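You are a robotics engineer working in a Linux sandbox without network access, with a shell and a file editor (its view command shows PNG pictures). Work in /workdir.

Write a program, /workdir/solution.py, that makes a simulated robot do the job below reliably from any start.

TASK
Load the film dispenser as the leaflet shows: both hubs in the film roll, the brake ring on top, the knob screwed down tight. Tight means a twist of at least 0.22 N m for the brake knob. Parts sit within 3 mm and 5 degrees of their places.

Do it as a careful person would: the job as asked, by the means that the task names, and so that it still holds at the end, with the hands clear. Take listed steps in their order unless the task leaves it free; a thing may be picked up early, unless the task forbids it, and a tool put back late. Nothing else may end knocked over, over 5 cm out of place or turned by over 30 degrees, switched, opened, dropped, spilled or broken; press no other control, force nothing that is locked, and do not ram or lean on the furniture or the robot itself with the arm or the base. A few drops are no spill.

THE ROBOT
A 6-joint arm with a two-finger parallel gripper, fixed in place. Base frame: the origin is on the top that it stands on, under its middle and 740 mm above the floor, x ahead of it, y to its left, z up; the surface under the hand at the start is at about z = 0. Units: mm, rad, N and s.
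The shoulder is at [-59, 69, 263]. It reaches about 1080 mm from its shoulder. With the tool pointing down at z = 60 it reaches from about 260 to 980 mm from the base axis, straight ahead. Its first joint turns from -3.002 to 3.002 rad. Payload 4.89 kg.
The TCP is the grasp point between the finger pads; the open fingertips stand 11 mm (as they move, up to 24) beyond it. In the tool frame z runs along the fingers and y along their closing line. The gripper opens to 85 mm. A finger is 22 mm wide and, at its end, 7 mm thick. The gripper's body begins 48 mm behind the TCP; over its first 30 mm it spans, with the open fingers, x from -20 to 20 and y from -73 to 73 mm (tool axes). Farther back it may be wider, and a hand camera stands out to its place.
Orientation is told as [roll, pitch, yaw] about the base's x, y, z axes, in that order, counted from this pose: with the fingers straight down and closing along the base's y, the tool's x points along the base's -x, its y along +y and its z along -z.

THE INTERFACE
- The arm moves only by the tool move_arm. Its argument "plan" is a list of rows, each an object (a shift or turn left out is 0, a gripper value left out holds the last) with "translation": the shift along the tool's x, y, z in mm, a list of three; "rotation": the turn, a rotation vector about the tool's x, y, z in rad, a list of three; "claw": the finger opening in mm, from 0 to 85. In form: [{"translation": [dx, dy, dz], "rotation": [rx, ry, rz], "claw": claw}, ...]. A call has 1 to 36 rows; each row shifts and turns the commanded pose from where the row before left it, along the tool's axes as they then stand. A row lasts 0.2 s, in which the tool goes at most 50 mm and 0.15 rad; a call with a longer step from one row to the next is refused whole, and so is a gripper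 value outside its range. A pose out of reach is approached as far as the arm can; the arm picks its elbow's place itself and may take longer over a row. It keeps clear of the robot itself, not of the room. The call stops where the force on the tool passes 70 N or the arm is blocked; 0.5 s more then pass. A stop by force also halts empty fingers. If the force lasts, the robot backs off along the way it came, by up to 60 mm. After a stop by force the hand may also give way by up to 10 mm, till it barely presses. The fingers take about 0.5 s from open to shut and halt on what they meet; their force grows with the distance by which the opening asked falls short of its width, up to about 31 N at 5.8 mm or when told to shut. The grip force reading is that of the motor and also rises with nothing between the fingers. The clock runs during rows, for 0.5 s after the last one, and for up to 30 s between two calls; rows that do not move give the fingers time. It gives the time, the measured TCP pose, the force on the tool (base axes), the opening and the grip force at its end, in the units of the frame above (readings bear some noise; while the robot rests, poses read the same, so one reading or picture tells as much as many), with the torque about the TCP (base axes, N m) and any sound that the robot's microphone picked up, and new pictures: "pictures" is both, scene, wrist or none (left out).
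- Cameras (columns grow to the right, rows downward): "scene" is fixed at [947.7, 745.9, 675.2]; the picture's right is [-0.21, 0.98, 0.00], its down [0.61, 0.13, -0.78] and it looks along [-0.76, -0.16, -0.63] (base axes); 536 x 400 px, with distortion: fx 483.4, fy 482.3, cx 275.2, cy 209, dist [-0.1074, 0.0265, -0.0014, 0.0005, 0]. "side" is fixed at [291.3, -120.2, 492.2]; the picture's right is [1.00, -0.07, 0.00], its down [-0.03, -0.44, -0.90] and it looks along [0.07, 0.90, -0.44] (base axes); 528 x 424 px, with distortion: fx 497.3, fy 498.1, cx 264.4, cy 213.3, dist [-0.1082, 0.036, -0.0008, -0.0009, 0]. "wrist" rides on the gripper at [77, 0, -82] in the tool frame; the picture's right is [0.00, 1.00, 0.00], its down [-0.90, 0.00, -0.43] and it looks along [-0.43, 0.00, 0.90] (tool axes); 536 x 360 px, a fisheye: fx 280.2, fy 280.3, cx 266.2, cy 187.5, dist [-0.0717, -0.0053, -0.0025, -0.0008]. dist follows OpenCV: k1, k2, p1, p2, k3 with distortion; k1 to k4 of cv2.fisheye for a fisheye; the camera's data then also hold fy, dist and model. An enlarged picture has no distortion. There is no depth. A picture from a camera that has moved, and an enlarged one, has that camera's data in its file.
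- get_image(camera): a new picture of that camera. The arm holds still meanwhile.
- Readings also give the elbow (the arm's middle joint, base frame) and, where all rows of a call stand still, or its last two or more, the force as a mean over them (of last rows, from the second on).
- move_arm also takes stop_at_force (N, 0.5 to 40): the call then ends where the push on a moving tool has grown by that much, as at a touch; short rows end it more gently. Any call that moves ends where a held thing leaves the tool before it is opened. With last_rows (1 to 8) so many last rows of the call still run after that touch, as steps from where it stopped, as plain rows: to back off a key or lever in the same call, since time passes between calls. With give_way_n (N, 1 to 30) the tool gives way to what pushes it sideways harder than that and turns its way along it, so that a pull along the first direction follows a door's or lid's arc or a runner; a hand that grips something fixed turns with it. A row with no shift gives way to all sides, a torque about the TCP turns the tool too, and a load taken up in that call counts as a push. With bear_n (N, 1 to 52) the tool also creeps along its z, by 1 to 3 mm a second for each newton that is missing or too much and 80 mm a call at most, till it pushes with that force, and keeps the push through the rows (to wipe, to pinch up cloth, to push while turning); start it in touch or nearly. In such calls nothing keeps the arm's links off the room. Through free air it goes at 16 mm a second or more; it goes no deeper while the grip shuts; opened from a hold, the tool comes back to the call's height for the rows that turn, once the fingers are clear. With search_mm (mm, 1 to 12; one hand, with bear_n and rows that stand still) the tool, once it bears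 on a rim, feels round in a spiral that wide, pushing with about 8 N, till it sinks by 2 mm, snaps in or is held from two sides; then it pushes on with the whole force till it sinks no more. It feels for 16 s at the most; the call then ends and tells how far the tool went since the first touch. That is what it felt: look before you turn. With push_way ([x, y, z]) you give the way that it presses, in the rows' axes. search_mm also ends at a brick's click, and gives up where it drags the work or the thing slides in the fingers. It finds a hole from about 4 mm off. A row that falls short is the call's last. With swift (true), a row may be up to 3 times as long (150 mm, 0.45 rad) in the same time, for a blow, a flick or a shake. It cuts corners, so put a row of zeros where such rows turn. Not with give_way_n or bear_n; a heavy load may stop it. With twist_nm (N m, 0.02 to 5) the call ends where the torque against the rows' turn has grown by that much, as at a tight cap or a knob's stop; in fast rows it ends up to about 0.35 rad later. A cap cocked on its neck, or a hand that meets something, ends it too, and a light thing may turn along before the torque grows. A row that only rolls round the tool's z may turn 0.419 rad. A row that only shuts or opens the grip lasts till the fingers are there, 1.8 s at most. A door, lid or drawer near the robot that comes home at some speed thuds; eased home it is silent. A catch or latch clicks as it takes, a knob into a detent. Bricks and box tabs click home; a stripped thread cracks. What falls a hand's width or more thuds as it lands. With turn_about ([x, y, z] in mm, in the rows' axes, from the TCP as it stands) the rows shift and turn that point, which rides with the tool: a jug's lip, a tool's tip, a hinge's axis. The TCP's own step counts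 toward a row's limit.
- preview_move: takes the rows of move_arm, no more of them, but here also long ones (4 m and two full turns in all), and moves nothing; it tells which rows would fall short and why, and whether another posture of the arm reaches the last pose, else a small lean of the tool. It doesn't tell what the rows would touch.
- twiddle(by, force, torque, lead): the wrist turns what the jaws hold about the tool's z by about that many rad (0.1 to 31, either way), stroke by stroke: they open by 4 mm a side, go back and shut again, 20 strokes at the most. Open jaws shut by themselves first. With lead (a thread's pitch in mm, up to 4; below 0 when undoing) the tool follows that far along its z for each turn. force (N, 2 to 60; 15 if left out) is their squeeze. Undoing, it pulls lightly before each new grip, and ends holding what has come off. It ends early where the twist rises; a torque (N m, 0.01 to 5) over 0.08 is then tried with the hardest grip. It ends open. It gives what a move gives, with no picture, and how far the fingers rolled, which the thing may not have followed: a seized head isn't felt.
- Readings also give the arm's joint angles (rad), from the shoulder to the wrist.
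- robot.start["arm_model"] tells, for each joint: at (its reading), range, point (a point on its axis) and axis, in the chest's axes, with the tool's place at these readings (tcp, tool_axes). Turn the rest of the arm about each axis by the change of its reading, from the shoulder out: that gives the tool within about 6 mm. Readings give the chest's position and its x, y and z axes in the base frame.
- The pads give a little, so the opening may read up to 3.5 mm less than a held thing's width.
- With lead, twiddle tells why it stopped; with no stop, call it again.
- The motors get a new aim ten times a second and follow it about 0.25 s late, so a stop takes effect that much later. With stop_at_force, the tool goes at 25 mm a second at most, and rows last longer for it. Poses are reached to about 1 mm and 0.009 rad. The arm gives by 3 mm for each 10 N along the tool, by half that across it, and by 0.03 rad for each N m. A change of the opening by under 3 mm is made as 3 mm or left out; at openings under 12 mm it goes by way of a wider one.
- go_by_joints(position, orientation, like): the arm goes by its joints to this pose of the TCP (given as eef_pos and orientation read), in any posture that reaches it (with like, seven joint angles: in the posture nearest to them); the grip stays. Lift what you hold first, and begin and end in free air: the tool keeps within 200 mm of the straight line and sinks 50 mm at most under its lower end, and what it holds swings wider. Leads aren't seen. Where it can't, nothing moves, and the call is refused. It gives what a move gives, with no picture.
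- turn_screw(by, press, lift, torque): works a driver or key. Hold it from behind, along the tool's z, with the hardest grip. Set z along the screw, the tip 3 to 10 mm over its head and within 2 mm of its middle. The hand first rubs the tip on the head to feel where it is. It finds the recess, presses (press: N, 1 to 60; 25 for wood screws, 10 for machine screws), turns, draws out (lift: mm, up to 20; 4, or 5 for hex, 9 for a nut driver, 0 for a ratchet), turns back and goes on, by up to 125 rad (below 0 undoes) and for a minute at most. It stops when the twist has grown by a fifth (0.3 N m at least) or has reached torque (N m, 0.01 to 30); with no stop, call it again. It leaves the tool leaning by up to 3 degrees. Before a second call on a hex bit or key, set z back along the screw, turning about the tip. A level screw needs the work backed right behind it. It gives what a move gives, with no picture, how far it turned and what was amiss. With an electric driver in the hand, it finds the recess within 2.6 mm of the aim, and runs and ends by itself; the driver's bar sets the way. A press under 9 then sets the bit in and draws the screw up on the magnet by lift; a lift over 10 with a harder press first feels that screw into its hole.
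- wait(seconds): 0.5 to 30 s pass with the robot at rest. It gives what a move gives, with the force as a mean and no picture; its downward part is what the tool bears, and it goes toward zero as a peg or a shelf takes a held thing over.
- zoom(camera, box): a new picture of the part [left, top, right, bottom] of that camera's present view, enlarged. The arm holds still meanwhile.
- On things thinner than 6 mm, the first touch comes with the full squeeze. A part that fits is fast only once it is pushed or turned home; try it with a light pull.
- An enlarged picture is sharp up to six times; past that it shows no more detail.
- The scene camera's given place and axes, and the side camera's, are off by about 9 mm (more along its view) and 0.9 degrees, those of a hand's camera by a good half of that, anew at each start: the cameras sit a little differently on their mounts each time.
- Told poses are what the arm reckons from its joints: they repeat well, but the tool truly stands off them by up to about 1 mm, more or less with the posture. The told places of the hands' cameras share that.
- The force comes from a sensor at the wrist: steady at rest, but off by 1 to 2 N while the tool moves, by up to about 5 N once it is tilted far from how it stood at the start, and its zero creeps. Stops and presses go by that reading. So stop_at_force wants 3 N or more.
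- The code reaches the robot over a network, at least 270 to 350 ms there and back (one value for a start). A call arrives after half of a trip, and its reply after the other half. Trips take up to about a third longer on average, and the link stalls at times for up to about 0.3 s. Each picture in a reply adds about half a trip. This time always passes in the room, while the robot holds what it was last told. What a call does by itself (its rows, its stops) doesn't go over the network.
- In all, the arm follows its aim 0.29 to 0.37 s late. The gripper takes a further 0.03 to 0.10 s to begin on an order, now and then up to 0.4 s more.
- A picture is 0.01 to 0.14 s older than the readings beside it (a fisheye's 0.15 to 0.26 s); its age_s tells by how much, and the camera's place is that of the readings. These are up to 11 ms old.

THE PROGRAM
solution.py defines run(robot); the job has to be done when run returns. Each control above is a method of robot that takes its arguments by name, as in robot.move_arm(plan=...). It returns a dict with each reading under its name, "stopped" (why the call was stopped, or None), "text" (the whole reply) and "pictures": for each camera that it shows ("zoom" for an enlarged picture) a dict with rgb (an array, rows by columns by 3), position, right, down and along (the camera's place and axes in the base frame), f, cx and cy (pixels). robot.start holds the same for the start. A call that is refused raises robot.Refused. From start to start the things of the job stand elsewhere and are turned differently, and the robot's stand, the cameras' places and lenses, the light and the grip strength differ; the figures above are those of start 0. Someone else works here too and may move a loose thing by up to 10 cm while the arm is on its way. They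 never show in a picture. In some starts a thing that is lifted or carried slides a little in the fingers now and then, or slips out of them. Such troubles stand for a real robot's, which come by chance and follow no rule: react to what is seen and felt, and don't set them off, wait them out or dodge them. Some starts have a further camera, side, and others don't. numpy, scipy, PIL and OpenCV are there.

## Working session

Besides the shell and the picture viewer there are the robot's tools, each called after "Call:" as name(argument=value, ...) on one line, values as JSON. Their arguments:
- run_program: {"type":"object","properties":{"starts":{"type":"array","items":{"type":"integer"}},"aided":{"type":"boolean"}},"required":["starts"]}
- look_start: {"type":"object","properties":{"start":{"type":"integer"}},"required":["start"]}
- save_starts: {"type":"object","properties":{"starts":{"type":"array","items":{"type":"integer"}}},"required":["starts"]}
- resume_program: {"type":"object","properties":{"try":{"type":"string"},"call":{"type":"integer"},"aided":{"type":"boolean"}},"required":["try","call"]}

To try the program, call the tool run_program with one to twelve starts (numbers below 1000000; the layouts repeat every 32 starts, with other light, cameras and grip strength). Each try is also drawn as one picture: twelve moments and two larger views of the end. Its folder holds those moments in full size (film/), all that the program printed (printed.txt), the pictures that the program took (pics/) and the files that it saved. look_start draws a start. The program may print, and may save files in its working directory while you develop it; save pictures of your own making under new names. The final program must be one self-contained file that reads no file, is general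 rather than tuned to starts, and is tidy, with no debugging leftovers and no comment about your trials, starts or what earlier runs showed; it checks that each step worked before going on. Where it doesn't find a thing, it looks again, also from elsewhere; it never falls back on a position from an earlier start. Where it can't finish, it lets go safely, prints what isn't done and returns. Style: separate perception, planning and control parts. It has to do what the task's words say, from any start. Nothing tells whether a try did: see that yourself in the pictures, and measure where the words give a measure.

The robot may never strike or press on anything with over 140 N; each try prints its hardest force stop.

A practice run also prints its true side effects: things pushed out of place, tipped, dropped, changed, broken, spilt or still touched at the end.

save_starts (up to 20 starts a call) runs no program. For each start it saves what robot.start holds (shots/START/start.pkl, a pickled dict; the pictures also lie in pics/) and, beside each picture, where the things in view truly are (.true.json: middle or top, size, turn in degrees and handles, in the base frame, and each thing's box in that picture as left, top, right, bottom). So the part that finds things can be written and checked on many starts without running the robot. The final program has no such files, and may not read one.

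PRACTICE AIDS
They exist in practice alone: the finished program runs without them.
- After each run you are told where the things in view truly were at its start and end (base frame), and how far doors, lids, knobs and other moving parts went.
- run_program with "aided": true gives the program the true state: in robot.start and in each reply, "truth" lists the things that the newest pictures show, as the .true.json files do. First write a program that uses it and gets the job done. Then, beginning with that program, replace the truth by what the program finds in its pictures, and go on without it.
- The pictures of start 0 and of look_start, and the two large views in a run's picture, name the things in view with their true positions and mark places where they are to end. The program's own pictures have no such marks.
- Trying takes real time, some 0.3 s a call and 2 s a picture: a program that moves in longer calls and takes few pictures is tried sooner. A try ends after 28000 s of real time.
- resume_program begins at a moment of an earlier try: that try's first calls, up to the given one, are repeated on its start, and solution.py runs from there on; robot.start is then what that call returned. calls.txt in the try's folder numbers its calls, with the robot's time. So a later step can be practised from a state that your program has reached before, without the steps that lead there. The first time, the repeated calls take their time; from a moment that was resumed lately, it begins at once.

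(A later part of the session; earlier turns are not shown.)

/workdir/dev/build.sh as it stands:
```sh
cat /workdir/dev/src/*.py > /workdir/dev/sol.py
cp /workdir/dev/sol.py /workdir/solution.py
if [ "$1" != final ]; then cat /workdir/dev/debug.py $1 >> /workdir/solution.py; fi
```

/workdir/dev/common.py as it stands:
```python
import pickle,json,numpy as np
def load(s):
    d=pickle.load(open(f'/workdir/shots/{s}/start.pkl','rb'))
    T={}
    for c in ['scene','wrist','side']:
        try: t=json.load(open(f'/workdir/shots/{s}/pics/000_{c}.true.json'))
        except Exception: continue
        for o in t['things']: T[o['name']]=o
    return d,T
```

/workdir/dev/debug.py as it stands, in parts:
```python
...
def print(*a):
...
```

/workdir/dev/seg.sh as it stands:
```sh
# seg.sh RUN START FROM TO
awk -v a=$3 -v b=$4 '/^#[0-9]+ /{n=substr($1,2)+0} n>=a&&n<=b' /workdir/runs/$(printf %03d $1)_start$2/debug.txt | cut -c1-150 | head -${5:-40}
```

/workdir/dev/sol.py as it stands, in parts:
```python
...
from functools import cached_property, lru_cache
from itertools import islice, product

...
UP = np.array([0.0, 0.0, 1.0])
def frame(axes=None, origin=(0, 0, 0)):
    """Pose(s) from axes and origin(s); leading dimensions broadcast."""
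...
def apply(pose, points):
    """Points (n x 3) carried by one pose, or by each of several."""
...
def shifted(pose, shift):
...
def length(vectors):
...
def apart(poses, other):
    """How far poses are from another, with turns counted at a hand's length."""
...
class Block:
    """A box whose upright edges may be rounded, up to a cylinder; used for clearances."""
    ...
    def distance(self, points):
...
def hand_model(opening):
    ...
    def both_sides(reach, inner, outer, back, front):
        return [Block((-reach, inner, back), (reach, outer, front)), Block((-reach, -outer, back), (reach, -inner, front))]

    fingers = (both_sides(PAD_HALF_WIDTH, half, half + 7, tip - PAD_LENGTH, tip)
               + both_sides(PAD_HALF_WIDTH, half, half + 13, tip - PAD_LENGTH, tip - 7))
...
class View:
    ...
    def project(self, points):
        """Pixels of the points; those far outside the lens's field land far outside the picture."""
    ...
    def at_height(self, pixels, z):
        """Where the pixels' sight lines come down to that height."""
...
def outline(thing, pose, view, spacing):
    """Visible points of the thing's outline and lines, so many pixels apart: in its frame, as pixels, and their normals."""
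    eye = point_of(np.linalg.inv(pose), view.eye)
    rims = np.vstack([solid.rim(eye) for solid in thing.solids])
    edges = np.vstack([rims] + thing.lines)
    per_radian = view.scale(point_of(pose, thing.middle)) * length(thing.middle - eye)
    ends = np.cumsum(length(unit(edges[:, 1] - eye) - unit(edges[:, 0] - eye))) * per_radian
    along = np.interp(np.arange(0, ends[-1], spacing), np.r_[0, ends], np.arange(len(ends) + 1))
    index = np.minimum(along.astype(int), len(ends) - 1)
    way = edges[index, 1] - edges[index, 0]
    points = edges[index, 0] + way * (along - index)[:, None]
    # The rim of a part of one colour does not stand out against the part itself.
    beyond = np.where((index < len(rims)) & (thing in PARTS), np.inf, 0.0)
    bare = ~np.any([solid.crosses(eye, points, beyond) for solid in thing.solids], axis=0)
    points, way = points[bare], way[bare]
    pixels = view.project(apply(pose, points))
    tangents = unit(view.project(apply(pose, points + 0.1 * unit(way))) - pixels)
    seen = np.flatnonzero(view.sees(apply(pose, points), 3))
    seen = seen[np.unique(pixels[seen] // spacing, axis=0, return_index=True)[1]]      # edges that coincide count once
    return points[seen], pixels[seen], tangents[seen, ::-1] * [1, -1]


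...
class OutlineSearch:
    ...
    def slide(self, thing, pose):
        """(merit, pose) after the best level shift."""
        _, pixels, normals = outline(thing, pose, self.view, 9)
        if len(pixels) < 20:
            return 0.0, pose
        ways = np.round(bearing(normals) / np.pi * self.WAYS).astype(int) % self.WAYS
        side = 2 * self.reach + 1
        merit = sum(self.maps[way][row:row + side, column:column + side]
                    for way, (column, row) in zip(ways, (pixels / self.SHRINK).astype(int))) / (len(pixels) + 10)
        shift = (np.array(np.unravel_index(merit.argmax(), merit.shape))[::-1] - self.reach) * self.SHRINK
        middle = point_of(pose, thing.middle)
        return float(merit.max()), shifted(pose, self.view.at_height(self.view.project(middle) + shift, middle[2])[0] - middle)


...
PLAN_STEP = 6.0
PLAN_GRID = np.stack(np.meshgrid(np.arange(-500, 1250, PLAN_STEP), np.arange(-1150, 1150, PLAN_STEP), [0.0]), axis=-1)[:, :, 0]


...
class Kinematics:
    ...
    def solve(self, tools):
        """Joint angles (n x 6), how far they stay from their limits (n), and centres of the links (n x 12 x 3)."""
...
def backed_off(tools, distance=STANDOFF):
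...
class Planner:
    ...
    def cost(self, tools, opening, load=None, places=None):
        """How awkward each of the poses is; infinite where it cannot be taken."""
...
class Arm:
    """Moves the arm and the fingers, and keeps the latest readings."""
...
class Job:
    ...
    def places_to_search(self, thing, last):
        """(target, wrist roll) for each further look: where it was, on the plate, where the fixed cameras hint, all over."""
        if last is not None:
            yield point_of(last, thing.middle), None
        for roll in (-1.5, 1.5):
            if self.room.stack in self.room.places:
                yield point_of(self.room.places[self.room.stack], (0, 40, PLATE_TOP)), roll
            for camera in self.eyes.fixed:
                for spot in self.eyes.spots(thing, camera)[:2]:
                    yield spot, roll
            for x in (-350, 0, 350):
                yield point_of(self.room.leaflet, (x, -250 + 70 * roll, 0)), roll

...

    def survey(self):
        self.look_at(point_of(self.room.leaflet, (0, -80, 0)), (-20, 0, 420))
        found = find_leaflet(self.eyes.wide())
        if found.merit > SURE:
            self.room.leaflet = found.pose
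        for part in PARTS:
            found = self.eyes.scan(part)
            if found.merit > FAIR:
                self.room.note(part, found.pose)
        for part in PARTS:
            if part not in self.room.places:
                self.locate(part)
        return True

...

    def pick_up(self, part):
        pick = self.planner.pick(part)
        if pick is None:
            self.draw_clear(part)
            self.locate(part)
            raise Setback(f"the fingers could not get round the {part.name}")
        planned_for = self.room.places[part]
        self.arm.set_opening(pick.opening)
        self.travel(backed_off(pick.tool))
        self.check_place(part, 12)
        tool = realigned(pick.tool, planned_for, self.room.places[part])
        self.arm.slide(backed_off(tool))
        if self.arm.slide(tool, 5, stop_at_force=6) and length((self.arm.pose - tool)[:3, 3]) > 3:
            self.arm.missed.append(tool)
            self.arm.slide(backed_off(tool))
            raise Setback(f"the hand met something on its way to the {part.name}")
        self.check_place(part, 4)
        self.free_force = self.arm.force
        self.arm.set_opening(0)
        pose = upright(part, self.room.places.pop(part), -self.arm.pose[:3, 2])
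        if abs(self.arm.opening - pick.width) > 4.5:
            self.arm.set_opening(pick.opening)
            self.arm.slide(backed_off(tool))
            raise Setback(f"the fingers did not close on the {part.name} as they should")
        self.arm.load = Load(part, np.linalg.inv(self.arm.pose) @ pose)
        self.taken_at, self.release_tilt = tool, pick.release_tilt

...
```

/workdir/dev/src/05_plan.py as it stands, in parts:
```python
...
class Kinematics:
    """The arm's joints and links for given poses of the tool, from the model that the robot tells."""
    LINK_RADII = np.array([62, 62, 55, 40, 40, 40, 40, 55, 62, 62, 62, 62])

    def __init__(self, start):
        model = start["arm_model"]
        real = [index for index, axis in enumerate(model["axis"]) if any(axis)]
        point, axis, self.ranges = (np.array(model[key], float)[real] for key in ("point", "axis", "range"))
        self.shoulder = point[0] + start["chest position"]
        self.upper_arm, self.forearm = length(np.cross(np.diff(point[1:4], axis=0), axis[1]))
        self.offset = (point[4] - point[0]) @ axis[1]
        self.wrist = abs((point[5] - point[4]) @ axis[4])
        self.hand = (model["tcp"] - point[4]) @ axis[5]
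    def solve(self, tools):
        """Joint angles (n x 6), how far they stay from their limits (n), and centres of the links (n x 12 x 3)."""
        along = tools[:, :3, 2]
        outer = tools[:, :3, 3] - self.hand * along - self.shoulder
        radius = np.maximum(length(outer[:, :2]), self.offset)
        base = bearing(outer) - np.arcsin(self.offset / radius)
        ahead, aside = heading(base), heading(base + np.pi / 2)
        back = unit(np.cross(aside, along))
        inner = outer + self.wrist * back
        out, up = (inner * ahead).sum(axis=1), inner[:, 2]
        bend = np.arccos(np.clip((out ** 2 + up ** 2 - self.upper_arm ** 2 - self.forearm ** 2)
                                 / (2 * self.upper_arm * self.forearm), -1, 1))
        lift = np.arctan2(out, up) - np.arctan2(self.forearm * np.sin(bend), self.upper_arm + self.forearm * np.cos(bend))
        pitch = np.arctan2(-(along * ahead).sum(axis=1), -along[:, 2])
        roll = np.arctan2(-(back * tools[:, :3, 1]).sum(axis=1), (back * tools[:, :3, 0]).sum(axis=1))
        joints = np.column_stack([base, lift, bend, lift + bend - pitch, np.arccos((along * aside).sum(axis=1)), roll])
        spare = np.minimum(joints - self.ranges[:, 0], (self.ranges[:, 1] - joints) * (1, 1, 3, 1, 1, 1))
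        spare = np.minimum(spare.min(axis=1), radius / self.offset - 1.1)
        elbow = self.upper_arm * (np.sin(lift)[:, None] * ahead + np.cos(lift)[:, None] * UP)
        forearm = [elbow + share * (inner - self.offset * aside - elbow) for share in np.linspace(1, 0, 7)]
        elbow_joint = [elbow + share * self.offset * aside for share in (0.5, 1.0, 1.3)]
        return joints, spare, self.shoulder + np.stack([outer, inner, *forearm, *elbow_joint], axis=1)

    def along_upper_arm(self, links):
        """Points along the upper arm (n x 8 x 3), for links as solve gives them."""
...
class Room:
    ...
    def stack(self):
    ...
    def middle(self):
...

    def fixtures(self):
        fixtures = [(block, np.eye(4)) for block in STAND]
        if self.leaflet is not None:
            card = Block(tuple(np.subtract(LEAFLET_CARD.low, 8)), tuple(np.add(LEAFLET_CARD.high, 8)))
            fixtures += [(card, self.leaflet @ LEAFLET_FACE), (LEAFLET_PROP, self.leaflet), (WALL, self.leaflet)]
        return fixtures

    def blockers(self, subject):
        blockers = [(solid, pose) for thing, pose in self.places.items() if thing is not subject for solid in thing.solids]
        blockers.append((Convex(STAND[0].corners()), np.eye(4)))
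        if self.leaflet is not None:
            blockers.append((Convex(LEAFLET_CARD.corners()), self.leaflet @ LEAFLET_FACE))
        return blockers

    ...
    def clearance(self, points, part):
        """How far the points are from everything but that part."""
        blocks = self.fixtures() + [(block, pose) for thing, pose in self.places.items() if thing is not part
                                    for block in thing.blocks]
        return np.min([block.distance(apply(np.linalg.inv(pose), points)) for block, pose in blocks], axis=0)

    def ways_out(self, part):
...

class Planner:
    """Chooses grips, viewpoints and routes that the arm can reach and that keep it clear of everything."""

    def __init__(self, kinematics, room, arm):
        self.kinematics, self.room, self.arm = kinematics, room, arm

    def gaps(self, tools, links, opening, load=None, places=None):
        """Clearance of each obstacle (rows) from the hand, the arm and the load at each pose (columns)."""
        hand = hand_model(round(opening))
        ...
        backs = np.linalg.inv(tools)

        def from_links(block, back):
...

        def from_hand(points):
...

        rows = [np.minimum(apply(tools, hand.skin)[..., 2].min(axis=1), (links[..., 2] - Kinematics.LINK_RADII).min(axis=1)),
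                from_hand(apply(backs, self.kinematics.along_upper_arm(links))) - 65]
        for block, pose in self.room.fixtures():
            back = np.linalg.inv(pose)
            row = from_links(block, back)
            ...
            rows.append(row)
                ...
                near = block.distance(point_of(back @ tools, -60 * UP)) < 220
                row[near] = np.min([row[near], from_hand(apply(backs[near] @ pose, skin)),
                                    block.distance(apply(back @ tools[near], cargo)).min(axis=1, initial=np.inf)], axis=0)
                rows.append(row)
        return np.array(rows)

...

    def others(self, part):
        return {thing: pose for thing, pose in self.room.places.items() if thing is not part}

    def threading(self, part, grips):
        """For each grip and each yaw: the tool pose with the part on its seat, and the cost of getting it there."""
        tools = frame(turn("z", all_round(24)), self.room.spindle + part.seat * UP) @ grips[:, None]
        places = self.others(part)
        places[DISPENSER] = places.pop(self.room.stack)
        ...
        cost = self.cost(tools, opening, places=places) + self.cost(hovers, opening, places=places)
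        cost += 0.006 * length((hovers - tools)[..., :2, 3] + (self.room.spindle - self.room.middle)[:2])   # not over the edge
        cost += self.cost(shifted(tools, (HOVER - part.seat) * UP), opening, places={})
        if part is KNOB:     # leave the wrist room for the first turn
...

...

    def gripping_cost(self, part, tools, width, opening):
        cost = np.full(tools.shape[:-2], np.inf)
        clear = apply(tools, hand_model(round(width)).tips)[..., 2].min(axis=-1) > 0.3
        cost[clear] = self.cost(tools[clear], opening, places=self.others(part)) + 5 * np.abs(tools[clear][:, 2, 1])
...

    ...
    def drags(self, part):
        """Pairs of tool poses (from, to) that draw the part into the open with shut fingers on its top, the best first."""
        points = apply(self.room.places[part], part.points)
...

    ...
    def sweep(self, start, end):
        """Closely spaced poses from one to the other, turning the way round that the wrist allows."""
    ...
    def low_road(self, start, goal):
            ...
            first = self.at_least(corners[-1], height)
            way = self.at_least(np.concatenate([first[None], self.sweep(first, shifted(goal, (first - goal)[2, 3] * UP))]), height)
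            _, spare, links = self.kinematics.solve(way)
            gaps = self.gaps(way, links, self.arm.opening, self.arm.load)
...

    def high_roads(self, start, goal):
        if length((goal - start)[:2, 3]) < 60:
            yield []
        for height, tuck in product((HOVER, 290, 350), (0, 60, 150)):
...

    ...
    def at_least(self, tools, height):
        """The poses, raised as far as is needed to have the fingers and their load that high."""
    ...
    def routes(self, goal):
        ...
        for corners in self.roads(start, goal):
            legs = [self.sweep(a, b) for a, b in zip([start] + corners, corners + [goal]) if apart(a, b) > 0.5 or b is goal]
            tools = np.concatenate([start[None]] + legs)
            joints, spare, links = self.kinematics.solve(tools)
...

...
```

```bash
cd /workdir && python - <<'E'
import sys; sys.path.insert(0,'dev'); from sub import sub
sub(2,'''        return [Block((-reach, inner, back), (reach, outer, front)), Block((-reach, -outer, back), (reach, -inner, front))]
''','''        return [Block((-reach, inner, back), (reach, outer, front)),
                Block((-reach, -outer, back), (reach, -inner, front))]
''')
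sub(3,'''"""Visible points of the thing's outline and lines, so many pixels apart: in its frame, as pixels, and their normals."""''',
'''"""Visible points of the thing's outline and lines, so many pixels apart: (in its frame, pixels, normals)."""''')
sub(3,'''        return float(merit.max()), shifted(pose, self.view.at_height(self.view.project(middle) + shift, middle[2])[0] - middle)
''','''        moved = self.view.at_height(self.view.project(middle) + shift, middle[2])[0]
        return float(merit.max()), shifted(pose, moved - middle)
''')
sub(3,'''PLAN_GRID = np.stack(np.meshgrid(np.arange(-500, 1250, PLAN_STEP), np.arange(-1150, 1150, PLAN_STEP), [0.0]), axis=-1)[:, :, 0]
''','''PLAN_GRID = np.dstack(np.meshgrid(np.arange(-500, 1250, PLAN_STEP), np.arange(-1150, 1150, PLAN_STEP), [0.0]))
''')
sub(5,'''        lift = np.arctan2(out, up) - np.arctan2(self.forearm * np.sin(bend), self.upper_arm + self.forearm * np.cos(bend))
''','''        lift = np.arctan2(out, up) - np.arctan2(np.sin(bend), self.upper_arm / self.forearm + np.cos(bend))
''')
sub(5,'''        blockers = [(solid, pose) for thing, pose in self.places.items() if thing is not subject for solid in thing.solids]
''','''        """The (solid, pose) pairs that may hide the subject."""
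        blockers = [(solid, pose) for thing, pose in self.others(subject).items() for solid in thing.solids]
''')
sub(5,'''    def others(self, part):
        return {thing: pose for thing, pose in self.room.places.items() if thing is not part}

''','')
sub(5,'''    def fixtures(self):
''','''    def others(self, subject):
        return {thing: pose for thing, pose in self.places.items() if thing is not subject}

    def fixtures(self):
        """The (block, pose) pairs of all that stays where it is."""
''')
sub(5,'''        blocks = self.fixtures() + [(block, pose) for thing, pose in self.places.items() if thing is not part
                                    for block in thing.blocks]
        return np.min([block.distance(apply(np.linalg.inv(pose), points)) for block, pose in blocks], axis=0)
''','''        blocks = [(block, pose) for thing, pose in self.others(part).items() for block in thing.blocks]
        blocks += self.fixtures()
        return np.min([block.distance(apply(np.linalg.inv(pose), points)) for block, pose in blocks], axis=0)
''')
s=open('dev/src/05_plan.py').read(); a=s.index('class Planner'); s=s[:a]+s[a:].replace('self.others(part)','self.room.others(part)'); open('dev/src/05_plan.py','w').write(s)
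sub(5,'''        rows = [np.minimum(apply(tools, hand.skin)[..., 2].min(axis=1), (links[..., 2] - Kinematics.LINK_RADII).min(axis=1)),
                from_hand(apply(backs, self.kinematics.along_upper_arm(links))) - 65]
''','''        bench = np.hstack([apply(tools, hand.skin)[..., 2], links[..., 2] - Kinematics.LINK_RADII]).min(axis=1)
        upper_arm = from_hand(apply(backs, self.kinematics.along_upper_arm(links))) - Kinematics.UPPER_ARM_RADIUS
        rows = [bench, upper_arm]
''')
sub(5,'''62, 62, 62, 62])
''','''62, 62, 62, 62])
    UPPER_ARM_RADIUS = 65
''')
sub(5,'''                row[near] = np.min([row[near], from_hand(apply(backs[near] @ pose, skin)),
                                    block.distance(apply(back @ tools[near], cargo)).min(axis=1, initial=np.inf)], axis=0)
''','''                from_load = block.distance(apply(back @ tools[near], cargo)).min(axis=1, initial=np.inf)
                row[near] = np.min([row[near], from_hand(apply(backs[near] @ pose, skin)), from_load], axis=0)
''')
sub(5,'''        cost += 0.006 * length((hovers - tools)[..., :2, 3] + (self.room.spindle - self.room.middle)[:2])   # not over the edge
''','''        off_middle = length((hovers - tools)[..., :2, 3] + (self.room.spindle - self.room.middle)[:2])
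        cost += 0.006 * off_middle     # keep the part over the bench
''')
sub(5,'''"""Pairs of tool poses (from, to) that draw the part into the open with shut fingers on its top, the best first."""''',
'''"""The best pairs of tool poses (from, to) that draw the part into the open with shut fingers on its top."""''')
sub(5,'''            way = self.at_least(np.concatenate([first[None], self.sweep(first, shifted(goal, (first - goal)[2, 3] * UP))]), height)
''','''            last = shifted(goal, (first - goal)[2, 3] * UP)
            way = self.at_least(np.concatenate([first[None], self.sweep(first, last)]), height)
''')
sub(5,'''            legs = [self.sweep(a, b) for a, b in zip([start] + corners, corners + [goal]) if apart(a, b) > 0.5 or b is goal]
''','''            legs = [self.sweep(a, b) for a, b in pairwise([start, *corners, goal]) if apart(a, b) > 0.5 or b is goal]
''')
sub(1,"import islice, product","import islice, pairwise, product")
sub(6,'''"""(target, wrist roll) for each further look: where it was, on the plate, where the fixed cameras hint, all over."""''',
'''"""(target, wrist roll) for each further look: where it was, the plate, the fixed cameras' hints, all over."""''')
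sub(5,'''    def high_roads(self, start, goal):
''','''    def high_roads(self, start, goal):
        """Lists of corners that lead over the top of everything on the bench."""
''')
sub(5,'''    def gripping_cost(self, part, tools, width, opening):
''','''    def gripping_cost(self, part, tools, width, opening):
        """How awkward it is to come round the part at each of the poses and to shut the fingers there."""
''')
sub(6,'''    def survey(self):
''','''    def survey(self):
        """See where everything is before the hand goes down among it."""
''')
sub(6,'''    def pick_up(self, part):
''','''    def pick_up(self, part):
        """Close the fingers on the part, looking at it twice on the way."""
''')
E
bash dev/build.sh; awk 'length>120{print FILENAME":"FNR": "$0}' dev/src/*.py | cut -c9-; timeout 500 python dev/plan.py | cut -c1-140 | head -8
```

```text
05_plan.py:293:         cost[clear] = self.cost(tools[clear], opening, places=self.room.others(part)) + 5 * np.abs(tools[clear][:, 2, 1])
[[1.05 0.2  1.58 1.77 1.57 1.05]] [1.045, 0.195, 0.0, 1.578, 1.773, 1.571, 1.045]Traceback (most recent call last):
  File "/workdir/dev/plan.py", line 29, in <module>
    j,sp,l=kin.solve(p.tool[None]); g=pl.gaps(p.tool[None],l,a.opening,places=pl.others(part)).min()
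                                                                              ^^^^^^^^^
AttributeError: 'Planner' object has no attribute 'others'
```

```bash
cd /workdir && python - <<'E'
import sys; sys.path.insert(0,'dev'); from sub import sub
sub(5,'''        cost[clear] = self.cost(tools[clear], opening, places=self.room.others(part)) + 5 * np.abs(tools[clear][:, 2, 1])
        clear = np.isfinite(cost)
        cost[clear] += self.cost(backed_off(tools[clear]), opening, places=self.room.others(part))
        return cost
''','''        cost[clear] = self.cost(tools[clear], opening, places=self.room.others(part))
        clear = np.isfinite(cost)
        cost[clear] += self.cost(backed_off(tools[clear]), opening, places=self.room.others(part))
        return cost + 5 * np.abs(tools[..., 2, 1])
''')
E
sed -i 's/pl.others/room.others/g' dev/plan.py; bash dev/build.sh; timeout 100 python dev/plan.py | cut -c1-140 | head -4
cat > dev/ok.py <<'E'
import sys,glob,re
for d in sorted(sum([glob.glob(f'/workdir/runs/{int(r):03d}_*') for r in sys.argv[1:]],[])):
    t=open(d+'/debug.txt').read()
    m=[float(x) for x in re.findall(r'(?:confirm|on_spindle|in_hand) [a-z ]+ log \d+ m ([\d.]+) \[',t)]
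    print(d[-16:],'min merit',sorted(m)[:3],'leaflet',re.findall(r'leaflet ([\d.]+)',t),'calib',t.count(' calibrate '),'locate',t.count('LOCATE'))
E
```

```text
[[1.05 0.2  1.58 1.77 1.57 1.05]] [1.045, 0.195, 0.0, 1.578, 1.773, 1.571, 1.045]
0 2221 | 262 l-0.75 s0.91/1.07 g27/18 | 242 l+0.23 s0.56/1.40 g92/10 | 261 l-0.00 s0.81/1.40 g67/28 | 251 l-0.00 s1.40/1.40 g43/24 | 261 l+0
1 2222 | 262 l-0.75 s0.65/0.65 g30/17 | 262 l-0.00 s1.16/1.05 g105/ 8 | 261 l-0.00 s1.09/1.14 g67/28 | 251 l+0.07 s0.94/1.24 g21/24 | 251 l+
2 2221 | 242 l-0.75 s0.65/0.70 g30/17 | 262 l-0.00 s1.08/1.40 g48/ 8 | 261 l-0.00 s0.55/1.40 g64/28 | 261 l-0.00 s0.97/1.40 g43/24 | 261 l+0
```

Call:
run_program(starts=[1008,2033,3026,4019,5012,6005,7031,8024,9017,10010,11003,12028], aided=true)

```text
start 1008: the program ran to its end; ended at 501 s after 217 calls; force stops 0; side effects: none; picture: runs/020_start1008/film.png
truly, at the start (base frame, mm): film dispenser middle [822.0, 255.0, 80.0], turned 164.0 degrees; black hub middle [602.0, 278.0, 16.0], turned 134.0 degrees; stretch film roll middle [1046.0, 193.0, 50.0], turned -109.0 degrees; orange hub middle [672.0, 92.0, 17.0], turned -23.0 degrees; brake ring middle [584.0, 142.0, 5.0], turned 93.0 degrees; brake knob middle [472.0, 329.0, 13.0], turned -119.0 degrees
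truly, at the end (base frame, mm): film dispenser middle [821.0, 256.0, 80.0], turned 165.0 degrees; black hub middle [828.0, 282.0, 30.0], turned 30.0 degrees; stretch film roll middle [828.0, 283.0, 74.0], turned -82.0 degrees; orange hub middle [828.0, 283.0, 119.0], turned -160.0 degrees; brake ring middle [829.0, 283.0, 141.0], turned 69.0 degrees; brake knob middle [828.0, 283.0, 158.0], turned 55.0 degrees; leaflet middle [840.0, 515.0, 133.0], turned -14.0 degrees
[99] film roll was not where it had been seen.
[217] The dispenser is loaded and its knob is tight.
[217] END t 499.4

start 2033: the program ran to its end; ended at 539 s after 231 calls; force stops 1, the hardest at 164 N; side effects: none; picture: runs/020_start2033/film.png
truly, at the start (base frame, mm): film dispenser middle [485.0, -231.0, 80.0], turned 33.0 degrees; black hub middle [420.0, -98.0, 16.0], turned 34.0 degrees; stretch film roll middle [653.0, -364.0, 50.0], turned 56.0 degrees; orange hub middle [687.0, -169.0, 17.0], turned 121.0 degrees; brake ring middle [547.0, -56.0, 5.0], turned 2.0 degrees; brake knob middle [312.0, 124.0, 13.0], turned 63.0 degrees; leaflet middle [647.0, 119.0, 133.0], turned -38.0 degrees
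truly, at the end (base frame, mm): film dispenser middle [486.0, -232.0, 80.0], turned 33.0 degrees; black hub middle [500.0, -255.0, 30.0], turned -41.0 degrees; stretch film roll middle [500.0, -255.0, 74.0], turned -45.0 degrees; orange hub middle [501.0, -255.0, 119.0], turned 106.0 degrees; brake ring middle [501.0, -255.0, 141.0], turned -15.0 degrees; brake knob middle [500.0, -255.0, 158.0], turned 89.0 degrees; leaflet middle [647.0, 119.0, 133.0], turned -38.0 degrees
[172] fingers did not close on the brake knob as they should.
[231] The dispenser is loaded and its knob is tight.
[231] END t 537.8

start 3026: the program ran to its end; ended at 510 s after 207 calls; force stops 0; side effects: none; picture: runs/020_start3026/film.png
truly, at the start (base frame, mm): film dispenser middle [344.0, 826.0, 80.0], turned 41.0 degrees; black hub middle [336.0, 516.0, 16.0], turned -34.0 degrees; stretch film roll middle [445.0, 596.0, 50.0], turned -28.0 degrees; orange hub middle [471.0, 749.0, 17.0], turned 180.0 degrees; brake ring middle [131.0, 585.0, 5.0], turned -58.0 degrees; brake knob middle [283.0, 715.0, 13.0], turned -45.0 degrees
truly, at the end (base frame, mm): film dispenser middle [344.0, 825.0, 80.0], turned 40.0 degrees; black hub middle [361.0, 804.0, 30.0], turned -51.0 degrees; stretch film roll middle [361.0, 804.0, 74.0], turned 179.0 degrees; orange hub middle [361.0, 804.0, 119.0], turned 104.0 degrees; brake ring middle [362.0, 804.0, 141.0], turned -117.0 degrees; brake knob middle [362.0, 804.0, 158.0], turned 112.0 degrees; leaflet middle [89.0, 852.0, 133.0], turned 45.0 degrees
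[207] The dispenser is loaded and its knob is tight.
[207] END t 508.5

start 4019: the program ran to its end; ended at 651 s after 281 calls; force stops 0; side effects: none; picture: runs/020_start4019/film.png
truly, at the start (base frame, mm): film dispenser middle [615.0, 28.0, 80.0], turned -99.0 degrees; black hub middle [415.0, -129.0, 16.0], turned 128.0 degrees; stretch film roll middle [607.0, -104.0, 50.0], turned 162.0 degrees; orange hub middle [845.0, 6.0, 17.0], turned 140.0 degrees; brake ring middle [330.0, -254.0, 5.0], turned -46.0 degrees; brake knob middle [299.0, -174.0, 13.0], turned 165.0 degrees; leaflet middle [302.0, 216.0, 133.0], turned 3.0 degrees
truly, at the end (base frame, mm): film dispenser middle [612.0, 29.0, 80.0], turned -99.0 degrees; black hub middle [585.0, 33.0, 30.0], turned -126.0 degrees; stretch film roll middle [585.0, 33.0, 74.0], turned -19.0 degrees; orange hub middle [585.0, 34.0, 119.0], turned 134.0 degrees; brake ring middle [585.0, 33.0, 141.0], turned 30.0 degrees; brake knob middle [585.0, 33.0, 158.0], turned -149.0 degrees; leaflet middle [302.0, 216.0, 133.0], turned 3.0 degrees
[123] orange hub was not where it had been seen.
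[187] brake knob was not where it had been seen.
[200] brake knob left the fingers.
[281] The dispenser is loaded and its knob is tight.
[281] END t 649.4

start 5012: the program ran to its end; ended at 1008 s after 514 calls; force stops 0; side effects: none; picture: runs/020_start5012/film.png
truly, at the start (base frame, mm): film dispenser middle [628.0, -157.0, 80.0], turned 64.0 degrees; black hub middle [434.0, -117.0, 16.0], turned -123.0 degrees; stretch film roll middle [594.0, -385.0, 50.0], turned 124.0 degrees; orange hub middle [431.0, -245.0, 17.0], turned -1.0 degrees; brake ring middle [391.0, 39.0, 5.0], turned -176.0 degrees; brake knob middle [304.0, 108.0, 13.0], turned -51.0 degrees
truly, at the end (base frame, mm): film dispenser middle [628.0, -157.0, 80.0], turned 64.0 degrees; black hub middle [653.0, -169.0, 30.0], turned -79.0 degrees; stretch film roll middle [653.0, -169.0, 74.0], turned -96.0 degrees; orange hub middle [653.0, -168.0, 119.0], turned 23.0 degrees; brake ring middle [653.0, -169.0, 141.0], turned -173.0 degrees; brake knob middle [653.0, -169.0, 158.0], turned -69.0 degrees; leaflet middle [658.0, 103.0, 133.0], turned -43.0 degrees
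[102] film roll left the fingers.
[144] film roll left the fingers.
[160] orange hub was not where it had been seen.
[197] film roll was not where it had been seen.
[297] brake knob left the fingers.
[340] brake knob left the fingers.
[361] brake knob was not where it had been seen.
[375] brake knob was not where it had been seen.
[453] brake knob left the fingers.
[514] The dispenser is loaded and its knob is tight.
[514] END t 1006.5

start 6005: the program ran to its end; ended at 813 s after 377 calls; force stops 0; side effects: none; picture: runs/020_start6005/film.png
truly, at the start (base frame, mm): film dispenser middle [702.0, 31.0, 80.0], turned 81.0 degrees; black hub middle [641.0, 258.0, 16.0], turned 99.0 degrees; stretch film roll middle [776.0, 368.0, 50.0], turned 125.0 degrees; orange hub middle [880.0, 201.0, 17.0], turned 99.0 degrees; brake ring middle [798.0, 182.0, 5.0], turned 100.0 degrees; brake knob middle [528.0, 219.0, 13.0], turned -170.0 degrees; leaflet middle [803.0, 534.0, 133.0], turned 0.0 degrees
truly, at the end (base frame, mm): film dispenser middle [702.0, 31.0, 80.0], turned 81.0 degrees; black hub middle [730.0, 28.0, 30.0], turned -29.0 degrees; stretch film roll middle [729.0, 28.0, 74.0], turned -90.0 degrees; orange hub middle [729.0, 28.0, 119.0], turned 106.0 degrees; brake ring middle [729.0, 27.0, 141.0], turned 133.0 degrees; brake knob middle [729.0, 27.0, 158.0], turned 154.0 degrees
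[40] black hub was not where it had been seen.
[52] black hub left the fingers.
[112] film roll left the fingers.
[141] film roll left the fingers.
[239] orange hub left the fingers.
[261] orange hub left the fingers.
[377] The dispenser is loaded and its knob is tight.
[377] END t 811.1

start 7031: the program ran to its end; ended at 476 s after 202 calls; force stops 0; side effects: none; picture: runs/020_start7031/film.png
truly, at the start (base frame, mm): film dispenser middle [70.0, 562.0, 80.0], turned -114.0 degrees; black hub middle [201.0, 396.0, 16.0], turned 177.0 degrees; stretch film roll middle [135.0, 688.0, 50.0], turned 69.0 degrees; orange hub middle [346.0, 534.0, 17.0], turned 131.0 degrees; brake ring middle [209.0, 519.0, 5.0], turned -144.0 degrees; brake knob middle [-119.0, 287.0, 13.0], turned -82.0 degrees
truly, at the end (base frame, mm): film dispenser middle [68.0, 561.0, 80.0], turned -112.0 degrees; black hub middle [43.0, 572.0, 30.0], turned 87.0 degrees; stretch film roll middle [43.0, 572.0, 74.0], turned 8.0 degrees; orange hub middle [43.0, 572.0, 119.0], turned 160.0 degrees; brake ring middle [42.0, 572.0, 141.0], turned -126.0 degrees; brake knob middle [42.0, 572.0, 158.0], turned 120.0 degrees; leaflet middle [-69.0, 742.0, 133.0], turned 45.0 degrees
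[202] The dispenser is loaded and its knob is tight.
[202] END t 474.8

start 8024: the program ran to its end; ended at 483 s after 188 calls; force stops 0; side effects: none; picture: runs/020_start8024/film.png
truly, at the start (base frame, mm): film dispenser middle [795.0, 276.0, 80.0], turned 5.0 degrees; black hub middle [647.0, 316.0, 16.0], turned 168.0 degrees; stretch film roll middle [1019.0, 91.0, 50.0], turned -177.0 degrees; orange hub middle [629.0, 186.0, 17.0], turned 39.0 degrees; brake ring middle [792.0, 133.0, 5.0], turned -9.0 degrees; brake knob middle [527.0, 244.0, 13.0], turned 45.0 degrees
truly, at the end (base frame, mm): film dispenser middle [794.0, 274.0, 80.0], turned 4.0 degrees; black hub middle [796.0, 246.0, 30.0], turned 102.0 degrees; stretch film roll middle [796.0, 247.0, 74.0], turned -166.0 degrees; orange hub middle [796.0, 247.0, 119.0], turned -130.0 degrees; brake ring middle [796.0, 247.0, 141.0], turned 7.0 degrees; brake knob middle [796.0, 247.0, 158.0], turned -118.0 degrees; leaflet middle [796.0, 555.0, 133.0], turned 3.0 degrees
[188] The dispenser is loaded and its knob is tight.
[188] END t 481.5

start 9017: the program ran to its end; ended at 507 s after 206 calls; force stops 0; side effects: none; picture: runs/020_start9017/film.png
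truly, at the start (base frame, mm): film dispenser middle [65.0, 509.0, 80.0], turned -142.0 degrees; black hub middle [340.0, 429.0, 16.0], turned -150.0 degrees; stretch film roll middle [80.0, 799.0, 50.0], turned -58.0 degrees; orange hub middle [220.0, 597.0, 17.0], turned 91.0 degrees; brake ring middle [217.0, 457.0, 5.0], turned 20.0 degrees; brake knob middle [275.0, 271.0, 13.0], turned -12.0 degrees
truly, at the end (base frame, mm): film dispenser middle [64.0, 509.0, 80.0], turned -141.0 degrees; black hub middle [47.0, 531.0, 30.0], turned 63.0 degrees; stretch film roll middle [47.0, 531.0, 74.0], turned -26.0 degrees; orange hub middle [47.0, 531.0, 119.0], turned 124.0 degrees; brake ring middle [47.0, 530.0, 141.0], turned 53.0 degrees; brake knob middle [47.0, 530.0, 158.0], turned -139.0 degrees; leaflet middle [-147.0, 454.0, 133.0], turned 90.0 degrees
[206] The dispenser is loaded and its knob is tight.
[206] END t 505.7

start 10010: the program ran to its end; ended at 528 s after 205 calls; force stops 0; side effects: none; picture: runs/020_start10010/film.png
truly, at the start (base frame, mm): film dispenser middle [512.0, 573.0, 80.0], turned 48.0 degrees; black hub middle [346.0, 772.0, 16.0], turned 109.0 degrees; stretch film roll middle [573.0, 729.0, 50.0], turned -132.0 degrees; orange hub middle [423.0, 893.0, 17.0], turned -148.0 degrees; brake ring middle [76.0, 482.0, 5.0], turned -142.0 degrees; brake knob middle [263.0, 740.0, 13.0], turned -42.0 degrees; leaflet middle [83.0, 827.0, 133.0], turned 58.0 degrees
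truly, at the end (base frame, mm): film dispenser middle [513.0, 571.0, 80.0], turned 47.0 degrees; black hub middle [533.0, 553.0, 30.0], turned 127.0 degrees; stretch film roll middle [533.0, 553.0, 74.0], turned -160.0 degrees; orange hub middle [533.0, 553.0, 119.0], turned 55.0 degrees; brake ring middle [533.0, 553.0, 141.0], turned -172.0 degrees; brake knob middle [533.0, 553.0, 158.0], turned -64.0 degrees
[148] brake ring was not where it had been seen.
[205] The dispenser is loaded and its knob is tight.
[205] END t 526.5

start 11003: the program ran to its end; ended at 483 s after 196 calls; force stops 0; side effects: none; picture: runs/020_start11003/film.png
truly, at the start (base frame, mm): film dispenser middle [242.0, 745.0, 80.0], turned -165.0 degrees; black hub middle [166.0, 467.0, 16.0], turned 158.0 degrees; stretch film roll middle [317.0, 581.0, 50.0], turned -132.0 degrees; orange hub middle [259.0, 413.0, 17.0], turned -157.0 degrees; brake ring middle [10.0, 506.0, 5.0], turned -22.0 degrees; brake knob middle [169.0, 601.0, 13.0], turned -59.0 degrees
truly, at the end (base frame, mm): film dispenser middle [221.0, 804.0, 80.0], turned -102.0 degrees; black hub middle [194.0, 809.0, 30.0], turned 41.0 degrees; stretch film roll middle [194.0, 809.0, 74.0], turned -146.0 degrees; orange hub middle [195.0, 809.0, 119.0], turned -171.0 degrees; brake ring middle [195.0, 809.0, 141.0], turned -67.0 degrees; brake knob middle [194.0, 809.0, 158.0], turned 155.0 degrees; leaflet middle [-118.0, 699.0, 133.0], turned 46.0 degrees
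[64] black hub left the fingers.
[72] film dispenser was not where it had been seen.
[196] The dispenser is loaded and its knob is tight.
[196] END t 481.2

start 12028: the program ran to its end; ended at 587 s after 279 calls; force stops 0; side effects: none; picture: runs/020_start12028/film.png
truly, at the start (base frame, mm): film dispenser middle [291.0, 777.0, 80.0], turned 20.0 degrees; black hub middle [398.0, 598.0, 16.0], turned 140.0 degrees; stretch film roll middle [485.0, 765.0, 50.0], turned -61.0 degrees; orange hub middle [602.0, 825.0, 17.0], turned -76.0 degrees; brake ring middle [273.0, 515.0, 5.0], turned 144.0 degrees; brake knob middle [382.0, 511.0, 13.0], turned 136.0 degrees
truly, at the end (base frame, mm): film dispenser middle [306.0, 746.0, 80.0], turned 32.0 degrees; black hub middle [321.0, 723.0, 30.0], turned -174.0 degrees; stretch film roll middle [321.0, 723.0, 74.0], turned 120.0 degrees; orange hub middle [321.0, 723.0, 119.0], turned -15.0 degrees; brake ring middle [321.0, 723.0, 141.0], turned 147.0 degrees; brake knob middle [321.0, 723.0, 158.0], turned 130.0 degrees; leaflet middle [62.0, 846.0, 133.0], turned 46.0 degrees
[56] black hub left the fingers.
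[86] black hub left the fingers.
[92] film dispenser was not where it had been seen.
[110] film roll left the fingers.
[166] orange hub was not where it had been seen.
[239] brake knob left the fingers.
[279] The dispenser is loaded and its knob is tight.
[279] END t 586.0
```

```bash
cd /workdir && bash dev/seg.sh 20 2033 160 186; grep -n "^ *#17[0-2] " runs/020_start2033/debug.txt | cut -c1-330; sed -n 168,172p runs/020_start2033/calls.txt | cut -c1-200
```

```text
#161 move 1 t260 [ 474.1 -299.6 272.3] F [-0.1, 0.2, -1.1] Tz 0.01 w 64.4
#163 move 14 t265 [312.2 124.8 201.8] F [-0.4, 0.3, 0.3] Tz 0.01 w 64.4
#165 move 10 t271 [312.5 124.5 81.7] F [-0.5, -0.3, 0.4] Tz 0.02 w 64.4
 confirm brake knob log 41 m 0.85 [312.8 123.1 1.2] t0.0 moved [ 1. -1.2 1.3] ERR [ 0.8 -0.9 0.7] tilt 0 0.2s
#167 move 1 t273 [312.2 123.3 84. ] F [-0.3, 0.2, 0.0] Tz 0.01 w 64.4
#168 move 12 t276 [312.7 122.5 44.1] F [-0.7, 0.6, 1.0] Tz 0.0 w 64.4 out of reach, approached as far as the arm can: row 10 (row 10: the arm would me
 confirm brake knob log 42 m 0.81 [312.8 123.2 1. ] t0.2 moved [-0. 0.1 -0.1] ERR [ 0.7 -0.8 0.5] tilt 0 0.2s
#170 move 1 t278 [314. 123. 50.7] F [1.8, 1.1, 3.6] Tz 0.01 w 0.0 stops so far: 1, the hardest at 164 N stopped in row 1: the force on the tool passed
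#171 move 1 t281 [314.2 123. 49. ] F [-0.7, -0.2, 0.1] Tz 0.0 w 63.7 stops so far: 1, the hardest at 164 N
#172 move 2 t282 [312.4 122.8 84.1] F [-0.6, 0.1, -0.3] Tz -0.01 w 63.7 stops so far: 1, the hardest at 164 N
>> Setback: the fingers did not close on the brake knob as they should.
#173 move 6 t284 [312.6 123.1 200.8] F [-0.7, 0.1, -0.1] Tz -0.01 w 63.7 stops so far: 1, the hardest at 164 N
INSPECT_SPINDLE brake knob
#174 move 1 t286 [312.8 123.1 200.6] F [-0.6, -0.1, 0.0] Tz -0.01 w 85.1 stops so far: 1, the hardest at 164 N
#176 move 16 t290 [ 473.9 -299.5 291.4] F [-0.4, 0.4, -1.0] Tz 0.0 w 85.1 stops so far: 1, the hardest at 164 N
 confirm film dispenser log 43 m 0.94 [ 499.1 -254.5 -0.3] t0.2 moved [-0.3 0.2 -0.3] ERR [-0.5 -0.5 0.2] tilt 0 0.3s
 on_spindle brake knob log 45 m 0.15 None true [294.0, 117.0, 13.0] tilt 0 1.2s
LOCATE brake knob
spots wrist 8 [[292.0, 122.0, 16.0]]
 examine brake knob log 46 m 0.84 [292.4 120.1 -0.2] t0.0 ERR [-1.6 3.1 -0.7] tilt 0 0.3s
PICK_UP brake knob
 pick lean 0.23 roll -0.5 w 42 op 64.0 release 0.0
#182 move 1 t297 [ 473.9 -299.4 291.3] F [-0.6, 0.4, -1.1] Tz -0.01 w 64.4 stops so far: 1, the hardest at 164 N
#184 move 14 t301 [301.8 126.2 201.9] F [0.0, -0.3, -0.2] Tz -0.03 w 64.4 stops so far: 1, the hardest at 164 N
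#186 move 10 t307 [304.3 127. 82.6] F [-0.2, 0.4, -0.2] Tz 0.0 w 64.4 stops so far: 1, the hardest at 164 N
 confirm brake knob log 47 m 0.79 [293.9 117.1 1.4] t0.0 moved [ 1.4 -3. 1.6] ERR [-0.1 0.1 0.9] tilt 0 0.2s
171:#170 move 1 t278 [314. 123. 50.7] F [1.8, 1.1, 3.6] Tz 0.01 w 0.0 stops so far: 1, the hardest at 164 N stopped in row 1: the force on the tool passed its limit at 164 N (the readings are from after the stop); the
172:#171 move 1 t281 [314.2 123. 49. ] F [-0.7, -0.2, 0.1] Tz 0.0 w 63.7 stops so far: 1, the hardest at 164 N
173:#172 move 2 t282 [312.4 122.8 84.1] F [-0.6, 0.1, -0.3] Tz -0.01 w 63.7 stops so far: 1, the hardest at 164 N
168 275.7 s move_arm
169 276.1 s zoom
170 277.9 s move_arm
171 280.6 s move_arm
172 281.9 s move_arm
```

```bash
cd /workdir && bash dev/seg.sh 20 11003 56 72 22; echo; bash dev/seg.sh 20 12028 78 92 22
```

```text
#57 move 3 t85 [229.7 774.3 219.6] F [0.5, 0.8, 1.6] Tz -0.09 w 37.2
 in_hand black hub log 22 m 0.85 [235.1 770.9 184.1] t0.4 slid [-1. -0. 0.1] y 0.0 [-0.2 0. 0.2] ERR [ 0.2 -0.2 1.1] tilt 0 0.1s
#59 move 4 t88 [228.3 775. 203.6] F [1.1, 1.0, 1.3] Tz -0.12 w 37.2
#60 move 3 t89 [229.4 775.6 199.5] F [1.3, 1.6, 0.6] Tz -0.17 w 37.2
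#61 move 8 t92 [228.5 775.1 185.1] F [1.0, 1.3, 0.8] Tz -0.14 w 37.2
#62 move 7 t94 [228.7 774.9 150.1] F [1.3, 1.4, 0.7] Tz -0.13 w 37.2
#63 move 8 t97 [229. 775.1 114.5] F [0.4, 0.7, 0.6] Tz -0.06 w 37.2
#64 move 7 t98 [229.3 775.7 96.7] F [1.4, 1.3, 1.7] Tz -0.08 w 7.9 stopped in row 4: the held thing left the tool; the commanded pose is now the measu
>> Setback: the black hub left the fingers.
#65 move 6 t101 [229.8 775.6 208.3] F [1.1, 0.6, -16.9] Tz -0.11 w 7.9
INSPECT_SPINDLE black hub
#66 move 1 t102 [229.5 775.5 208.7] F [0.4, 1.1, 0.6] Tz -0.11 w 84.7
#68 move 6 t105 [170.7 807.7 231.2] F [0.8, 0.5, 0.4] Tz -0.05 w 84.7
 confirm film dispenser log 23 m 0.20 None true [223.0, 805.0, 80.0] tilt 0 0.2s
 examine film dispenser log 24 m 0.22 None true [223.0, 805.0, 80.0] tilt 0 0.6s
LOCATE film dispenser
spots wrist 8 [[238.0, 806.0, 16.0], [430.0, 1100.0, 16.0]]
 examine film dispenser log 25 m 0.86 [197.4 810. -1. ] t0.0 ERR [ 1.1 -1.4 -0.6] tilt 0 0.5s
>> Setback: the film dispenser was not where it had been seen.
INSPECT_SPINDLE black hub

#78 move 10 t104 [349.6 709. 220.1] F [-0.8, -0.4, -0.5] Tz -0.06 w 36.7
 confirm film dispenser log 27 m 0.76 [300. 750.6 -0.5] t0.1 moved [ 0.2 -0.6 -0.5] ERR [-0.3 -0.5 -0.2] tilt 0 0.2s
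#80 move 3 t107 [307.1 745.3 219.1] F [-0.9, 0.3, -0.3] Tz -0.02 w 36.7
 in_hand black hub log 28 m 0.79 [300.7 750.5 182.6] t0.4 slid [ 0. -0. 0.2] y 0.1 [-0.3 0. 0.3] ERR [ 0.6 -0.4 1.6] tilt 0 0.4s
#82 move 3 t109 [306.1 745.5 204.9] F [-1.3, 0.2, 0.0] Tz -0.05 w 36.7
#83 move 3 t110 [307.2 745.4 200.3] F [-1.3, -0.1, 0.1] Tz -0.08 w 36.7
#84 move 8 t113 [306.6 744.9 185.4] F [-1.1, 0.1, 0.1] Tz -0.03 w 36.7
#85 move 8 t116 [306.7 744.8 150.5] F [-0.6, 0.2, 0.0] Tz -0.05 w 36.7
#86 move 8 t118 [306.8 745.3 118.1] F [-1.2, -0.2, 1.3] Tz -0.05 w 8.1 stopped in row 8: the held thing left the tool; the commanded pose is now the m
>> Setback: the black hub left the fingers.
#87 move 5 t120 [306.4 745.8 208.7] F [-1.3, 0.6, 0.1] Tz -0.02 w 0.0 stopped in row 5: the held thing left the tool; the commanded pose is now the me
INSPECT_SPINDLE black hub
#88 move 1 t122 [306.4 745.9 208.9] F [-1.0, 0.5, 0.5] Tz -0.01 w 85.1
#90 move 7 t124 [363.7 713.5 231.5] F [-0.7, 0.7, -0.1] Tz 0.02 w 85.1
 confirm film dispenser log 29 m 0.19 None true [306.0, 748.0, 80.0] tilt 0 0.2s
 examine film dispenser log 30 m 0.82 [320.3 724.9 -1.1] t0.1 ERR [-0.5 0. -0.7] tilt 0 0.6s
>> Setback: the film dispenser was not where it had been seen.
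INSPECT_SPINDLE black hub
```

```bash
cd /workdir && cat > dev/x_t3.py <<'E'

def _main(job):
    r=job.robot._r; a=job.arm
    goal=frame(a.pose[:3,:3],(312.8,123.1,29))
    _bi.print(r.start['joint angles'], job.planner.kinematics.solve(goal[None])[0].round(2).tolist(), r.start['orientation'])
    _bi.print(r.preview_move(plan=a.rows([goal]))['text'][:600])
    rows=a.rows([shifted(a.pose,(goal-a.pose)[:3,3]*(i+1)/12) for i in range(12)])
    x=r.move_arm(plan=rows,stop_at_force=6,pictures='both'); _bi.print(x['stopped'],[k for k in x],x['text'])
    x=r.move_arm(plan=[{'claw':0}],pictures='both'); _bi.print(x['text'])
E
bash dev/build.sh dev/x_t3.py
```

```text
(no output)
```

Call:
resume_program(try="runs/020_start2033", call=167, aided=true)

```text
start 2033: the program crashed; ended at 273 s after 0 calls; force stops 0; side effects: none; picture: runs/021_start2033/film.png
truly, at the start (base frame, mm): film dispenser middle [485.0, -231.0, 80.0], turned 33.0 degrees; black hub middle [420.0, -98.0, 16.0], turned 34.0 degrees; stretch film roll middle [653.0, -364.0, 50.0], turned 56.0 degrees; orange hub middle [687.0, -169.0, 17.0], turned 121.0 degrees; brake ring middle [547.0, -56.0, 5.0], turned 2.0 degrees; brake knob middle [312.0, 124.0, 13.0], turned 63.0 degrees; leaflet middle [647.0, 119.0, 133.0], turned -38.0 degrees
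truly, at the end (base frame, mm): film dispenser middle [485.0, -231.0, 80.0], turned 33.0 degrees; black hub middle [500.0, -255.0, 30.0], turned -41.0 degrees; stretch film roll middle [500.0, -255.0, 74.0], turned -45.0 degrees; orange hub middle [500.0, -255.0, 119.0], turned 106.0 degrees; brake ring middle [500.0, -255.0, 141.0], turned -15.0 degrees; brake knob middle [312.0, 124.0, 13.0], turned 63.0 degrees; leaflet middle [647.0, 119.0, 133.0], turned -38.0 degrees
Traceback (most recent call last):
  File "solution.py", line 1779, in run
    job=Job(_Rec(robot)); _J.append(job)
  File "solution.py", line 1341, in __init__
    self.eyes = Eyes(robot, self.arm, self.room)
                ~~~~^^^^^^^^^^^^^^^^^^^^^^^^^^^^
  File "solution.py", line 684, in __init__
    self.finder = View(robot.start["pictures"]["wrist"])
                       ~~~~~~~~~~~~~~~~~~~~~~~^^^^^^^^^
KeyError: 'wrist'
```

```bash
cd /workdir && cat > dev/x_t3.py <<'E'

def run(r):
    a=Arm(r)
    goal=frame(a.pose[:3,:3],(312.8,123.1,29))
    _bi.print(r.start['joint angles'], r.start['orientation'])
    _bi.print(r.preview_move(plan=a.rows([goal]))['text'][:600])
    rows=a.rows([shifted(a.pose,(goal-a.pose)[:3,3]*(i+1)/12) for i in range(12)])
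    x=r.move_arm(plan=rows,stop_at_force=6,pictures='both'); _bi.print(x['stopped'],[k for k in x],x['text'])
    x=r.move_arm(plan=[{'claw':0}],pictures='both'); _bi.print(x['text'])
E
bash dev/build.sh dev/x_t3.py
```

```text
(no output)
```

Call:
resume_program(try="runs/020_start2033", call=167, aided=true)

```text
start 2033: the program ran to its end; ended at 279 s after 3 calls; force stops 0; side effects: film knob is still touched; picture: runs/022_start2033/film.png
truly, at the start (base frame, mm): film dispenser middle [485.0, -231.0, 80.0], turned 33.0 degrees; black hub middle [420.0, -98.0, 16.0], turned 34.0 degrees; stretch film roll middle [653.0, -364.0, 50.0], turned 56.0 degrees; orange hub middle [687.0, -169.0, 17.0], turned 121.0 degrees; brake ring middle [547.0, -56.0, 5.0], turned 2.0 degrees; brake knob middle [312.0, 124.0, 13.0], turned 63.0 degrees; leaflet middle [647.0, 119.0, 133.0], turned -38.0 degrees
truly, at the end (base frame, mm): film dispenser middle [485.0, -231.0, 80.0], turned 33.0 degrees; black hub middle [500.0, -255.0, 30.0], turned -41.0 degrees; stretch film roll middle [500.0, -255.0, 74.0], turned -45.0 degrees; orange hub middle [500.0, -255.0, 119.0], turned 106.0 degrees; brake ring middle [500.0, -255.0, 141.0], turned -15.0 degrees; brake knob middle [312.0, 124.0, 13.0], turned 63.0 degrees; leaflet middle [647.0, 119.0, 133.0], turned -38.0 degrees
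[-0.044, -0.009, 0.0, 2.754, 2.742, 1.569, -2.203] [0.002, -0.003, 2.157]
would fall short: row 1 (row 1: the arm would meet the robot's body; short by 13.0 mm and 0.0 rad; no clear posture reaches the last pose from here; it does with the tool turned by [0.14, -0.209, 0.0] rad about the base axes)
None ['stopped', 'text', 'time_s', 'eef_pos', 'orientation', 'force', 'wrist_torque', 'grip_width', 'gripper_force', 'joint angles', 'elbow', 'out of reach, approached as far as the arm can', "joints allow a turn about the tool's z of", 'chest position', 'chest axes', 'truth', 'pictures'] time_s: 276.1
eef_pos: [312.8, 122.8, 42.5]
orientation: [0.002, -0.003, 2.159]
force: [-0.9, 0.3, 0.5]
wrist_torque: [-0.04, -0.13, 0.01]
grip_width: 64.4
gripper_force: 0.2
joint angles: [-0.047, 0.253, 0.0, 2.784, 3.032, 1.569, -2.206]
elbow: [165.9, 2.0, 675.1]
out of reach, approached as far as the arm can: row 10 (row 10: the arm would meet the robot's body; short by 5.0 mm and 0.0 rad)
joints allow a turn about the tool's z of: [5.236, -0.698]
chest position: [0.0, 0.1, 263.0]
chest axes: [[1.0, 0.0, 0.0], [0.0, 1.0, 0.0], [0.0, 0.0, 1.0]]
time_s: 278.4
eef_pos: [312.8, 122.8, 43.2]
orientation: [0.002, -0.003, 2.159]
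force: [-0.8, -0.4, 1.0]
mean force: [-1.17, 0.29, 2.99]
wrist_torque: [0.05, -0.14, 0.0]
grip_width: 42.1
gripper_force: 40.8
joint angles: [-0.047, 0.248, 0.0, 2.782, 3.026, 1.569, -2.206]
elbow: [164.0, 1.9, 674.9]
joints allow a turn about the tool's z of: [5.236, -0.698]
chest position: [-0.1, 0.1, 263.0]
chest axes: [[1.0, 0.0, 0.0003], [0.0, 1.0, 0.0], [-0.0003, 0.0, 1.0]]
```

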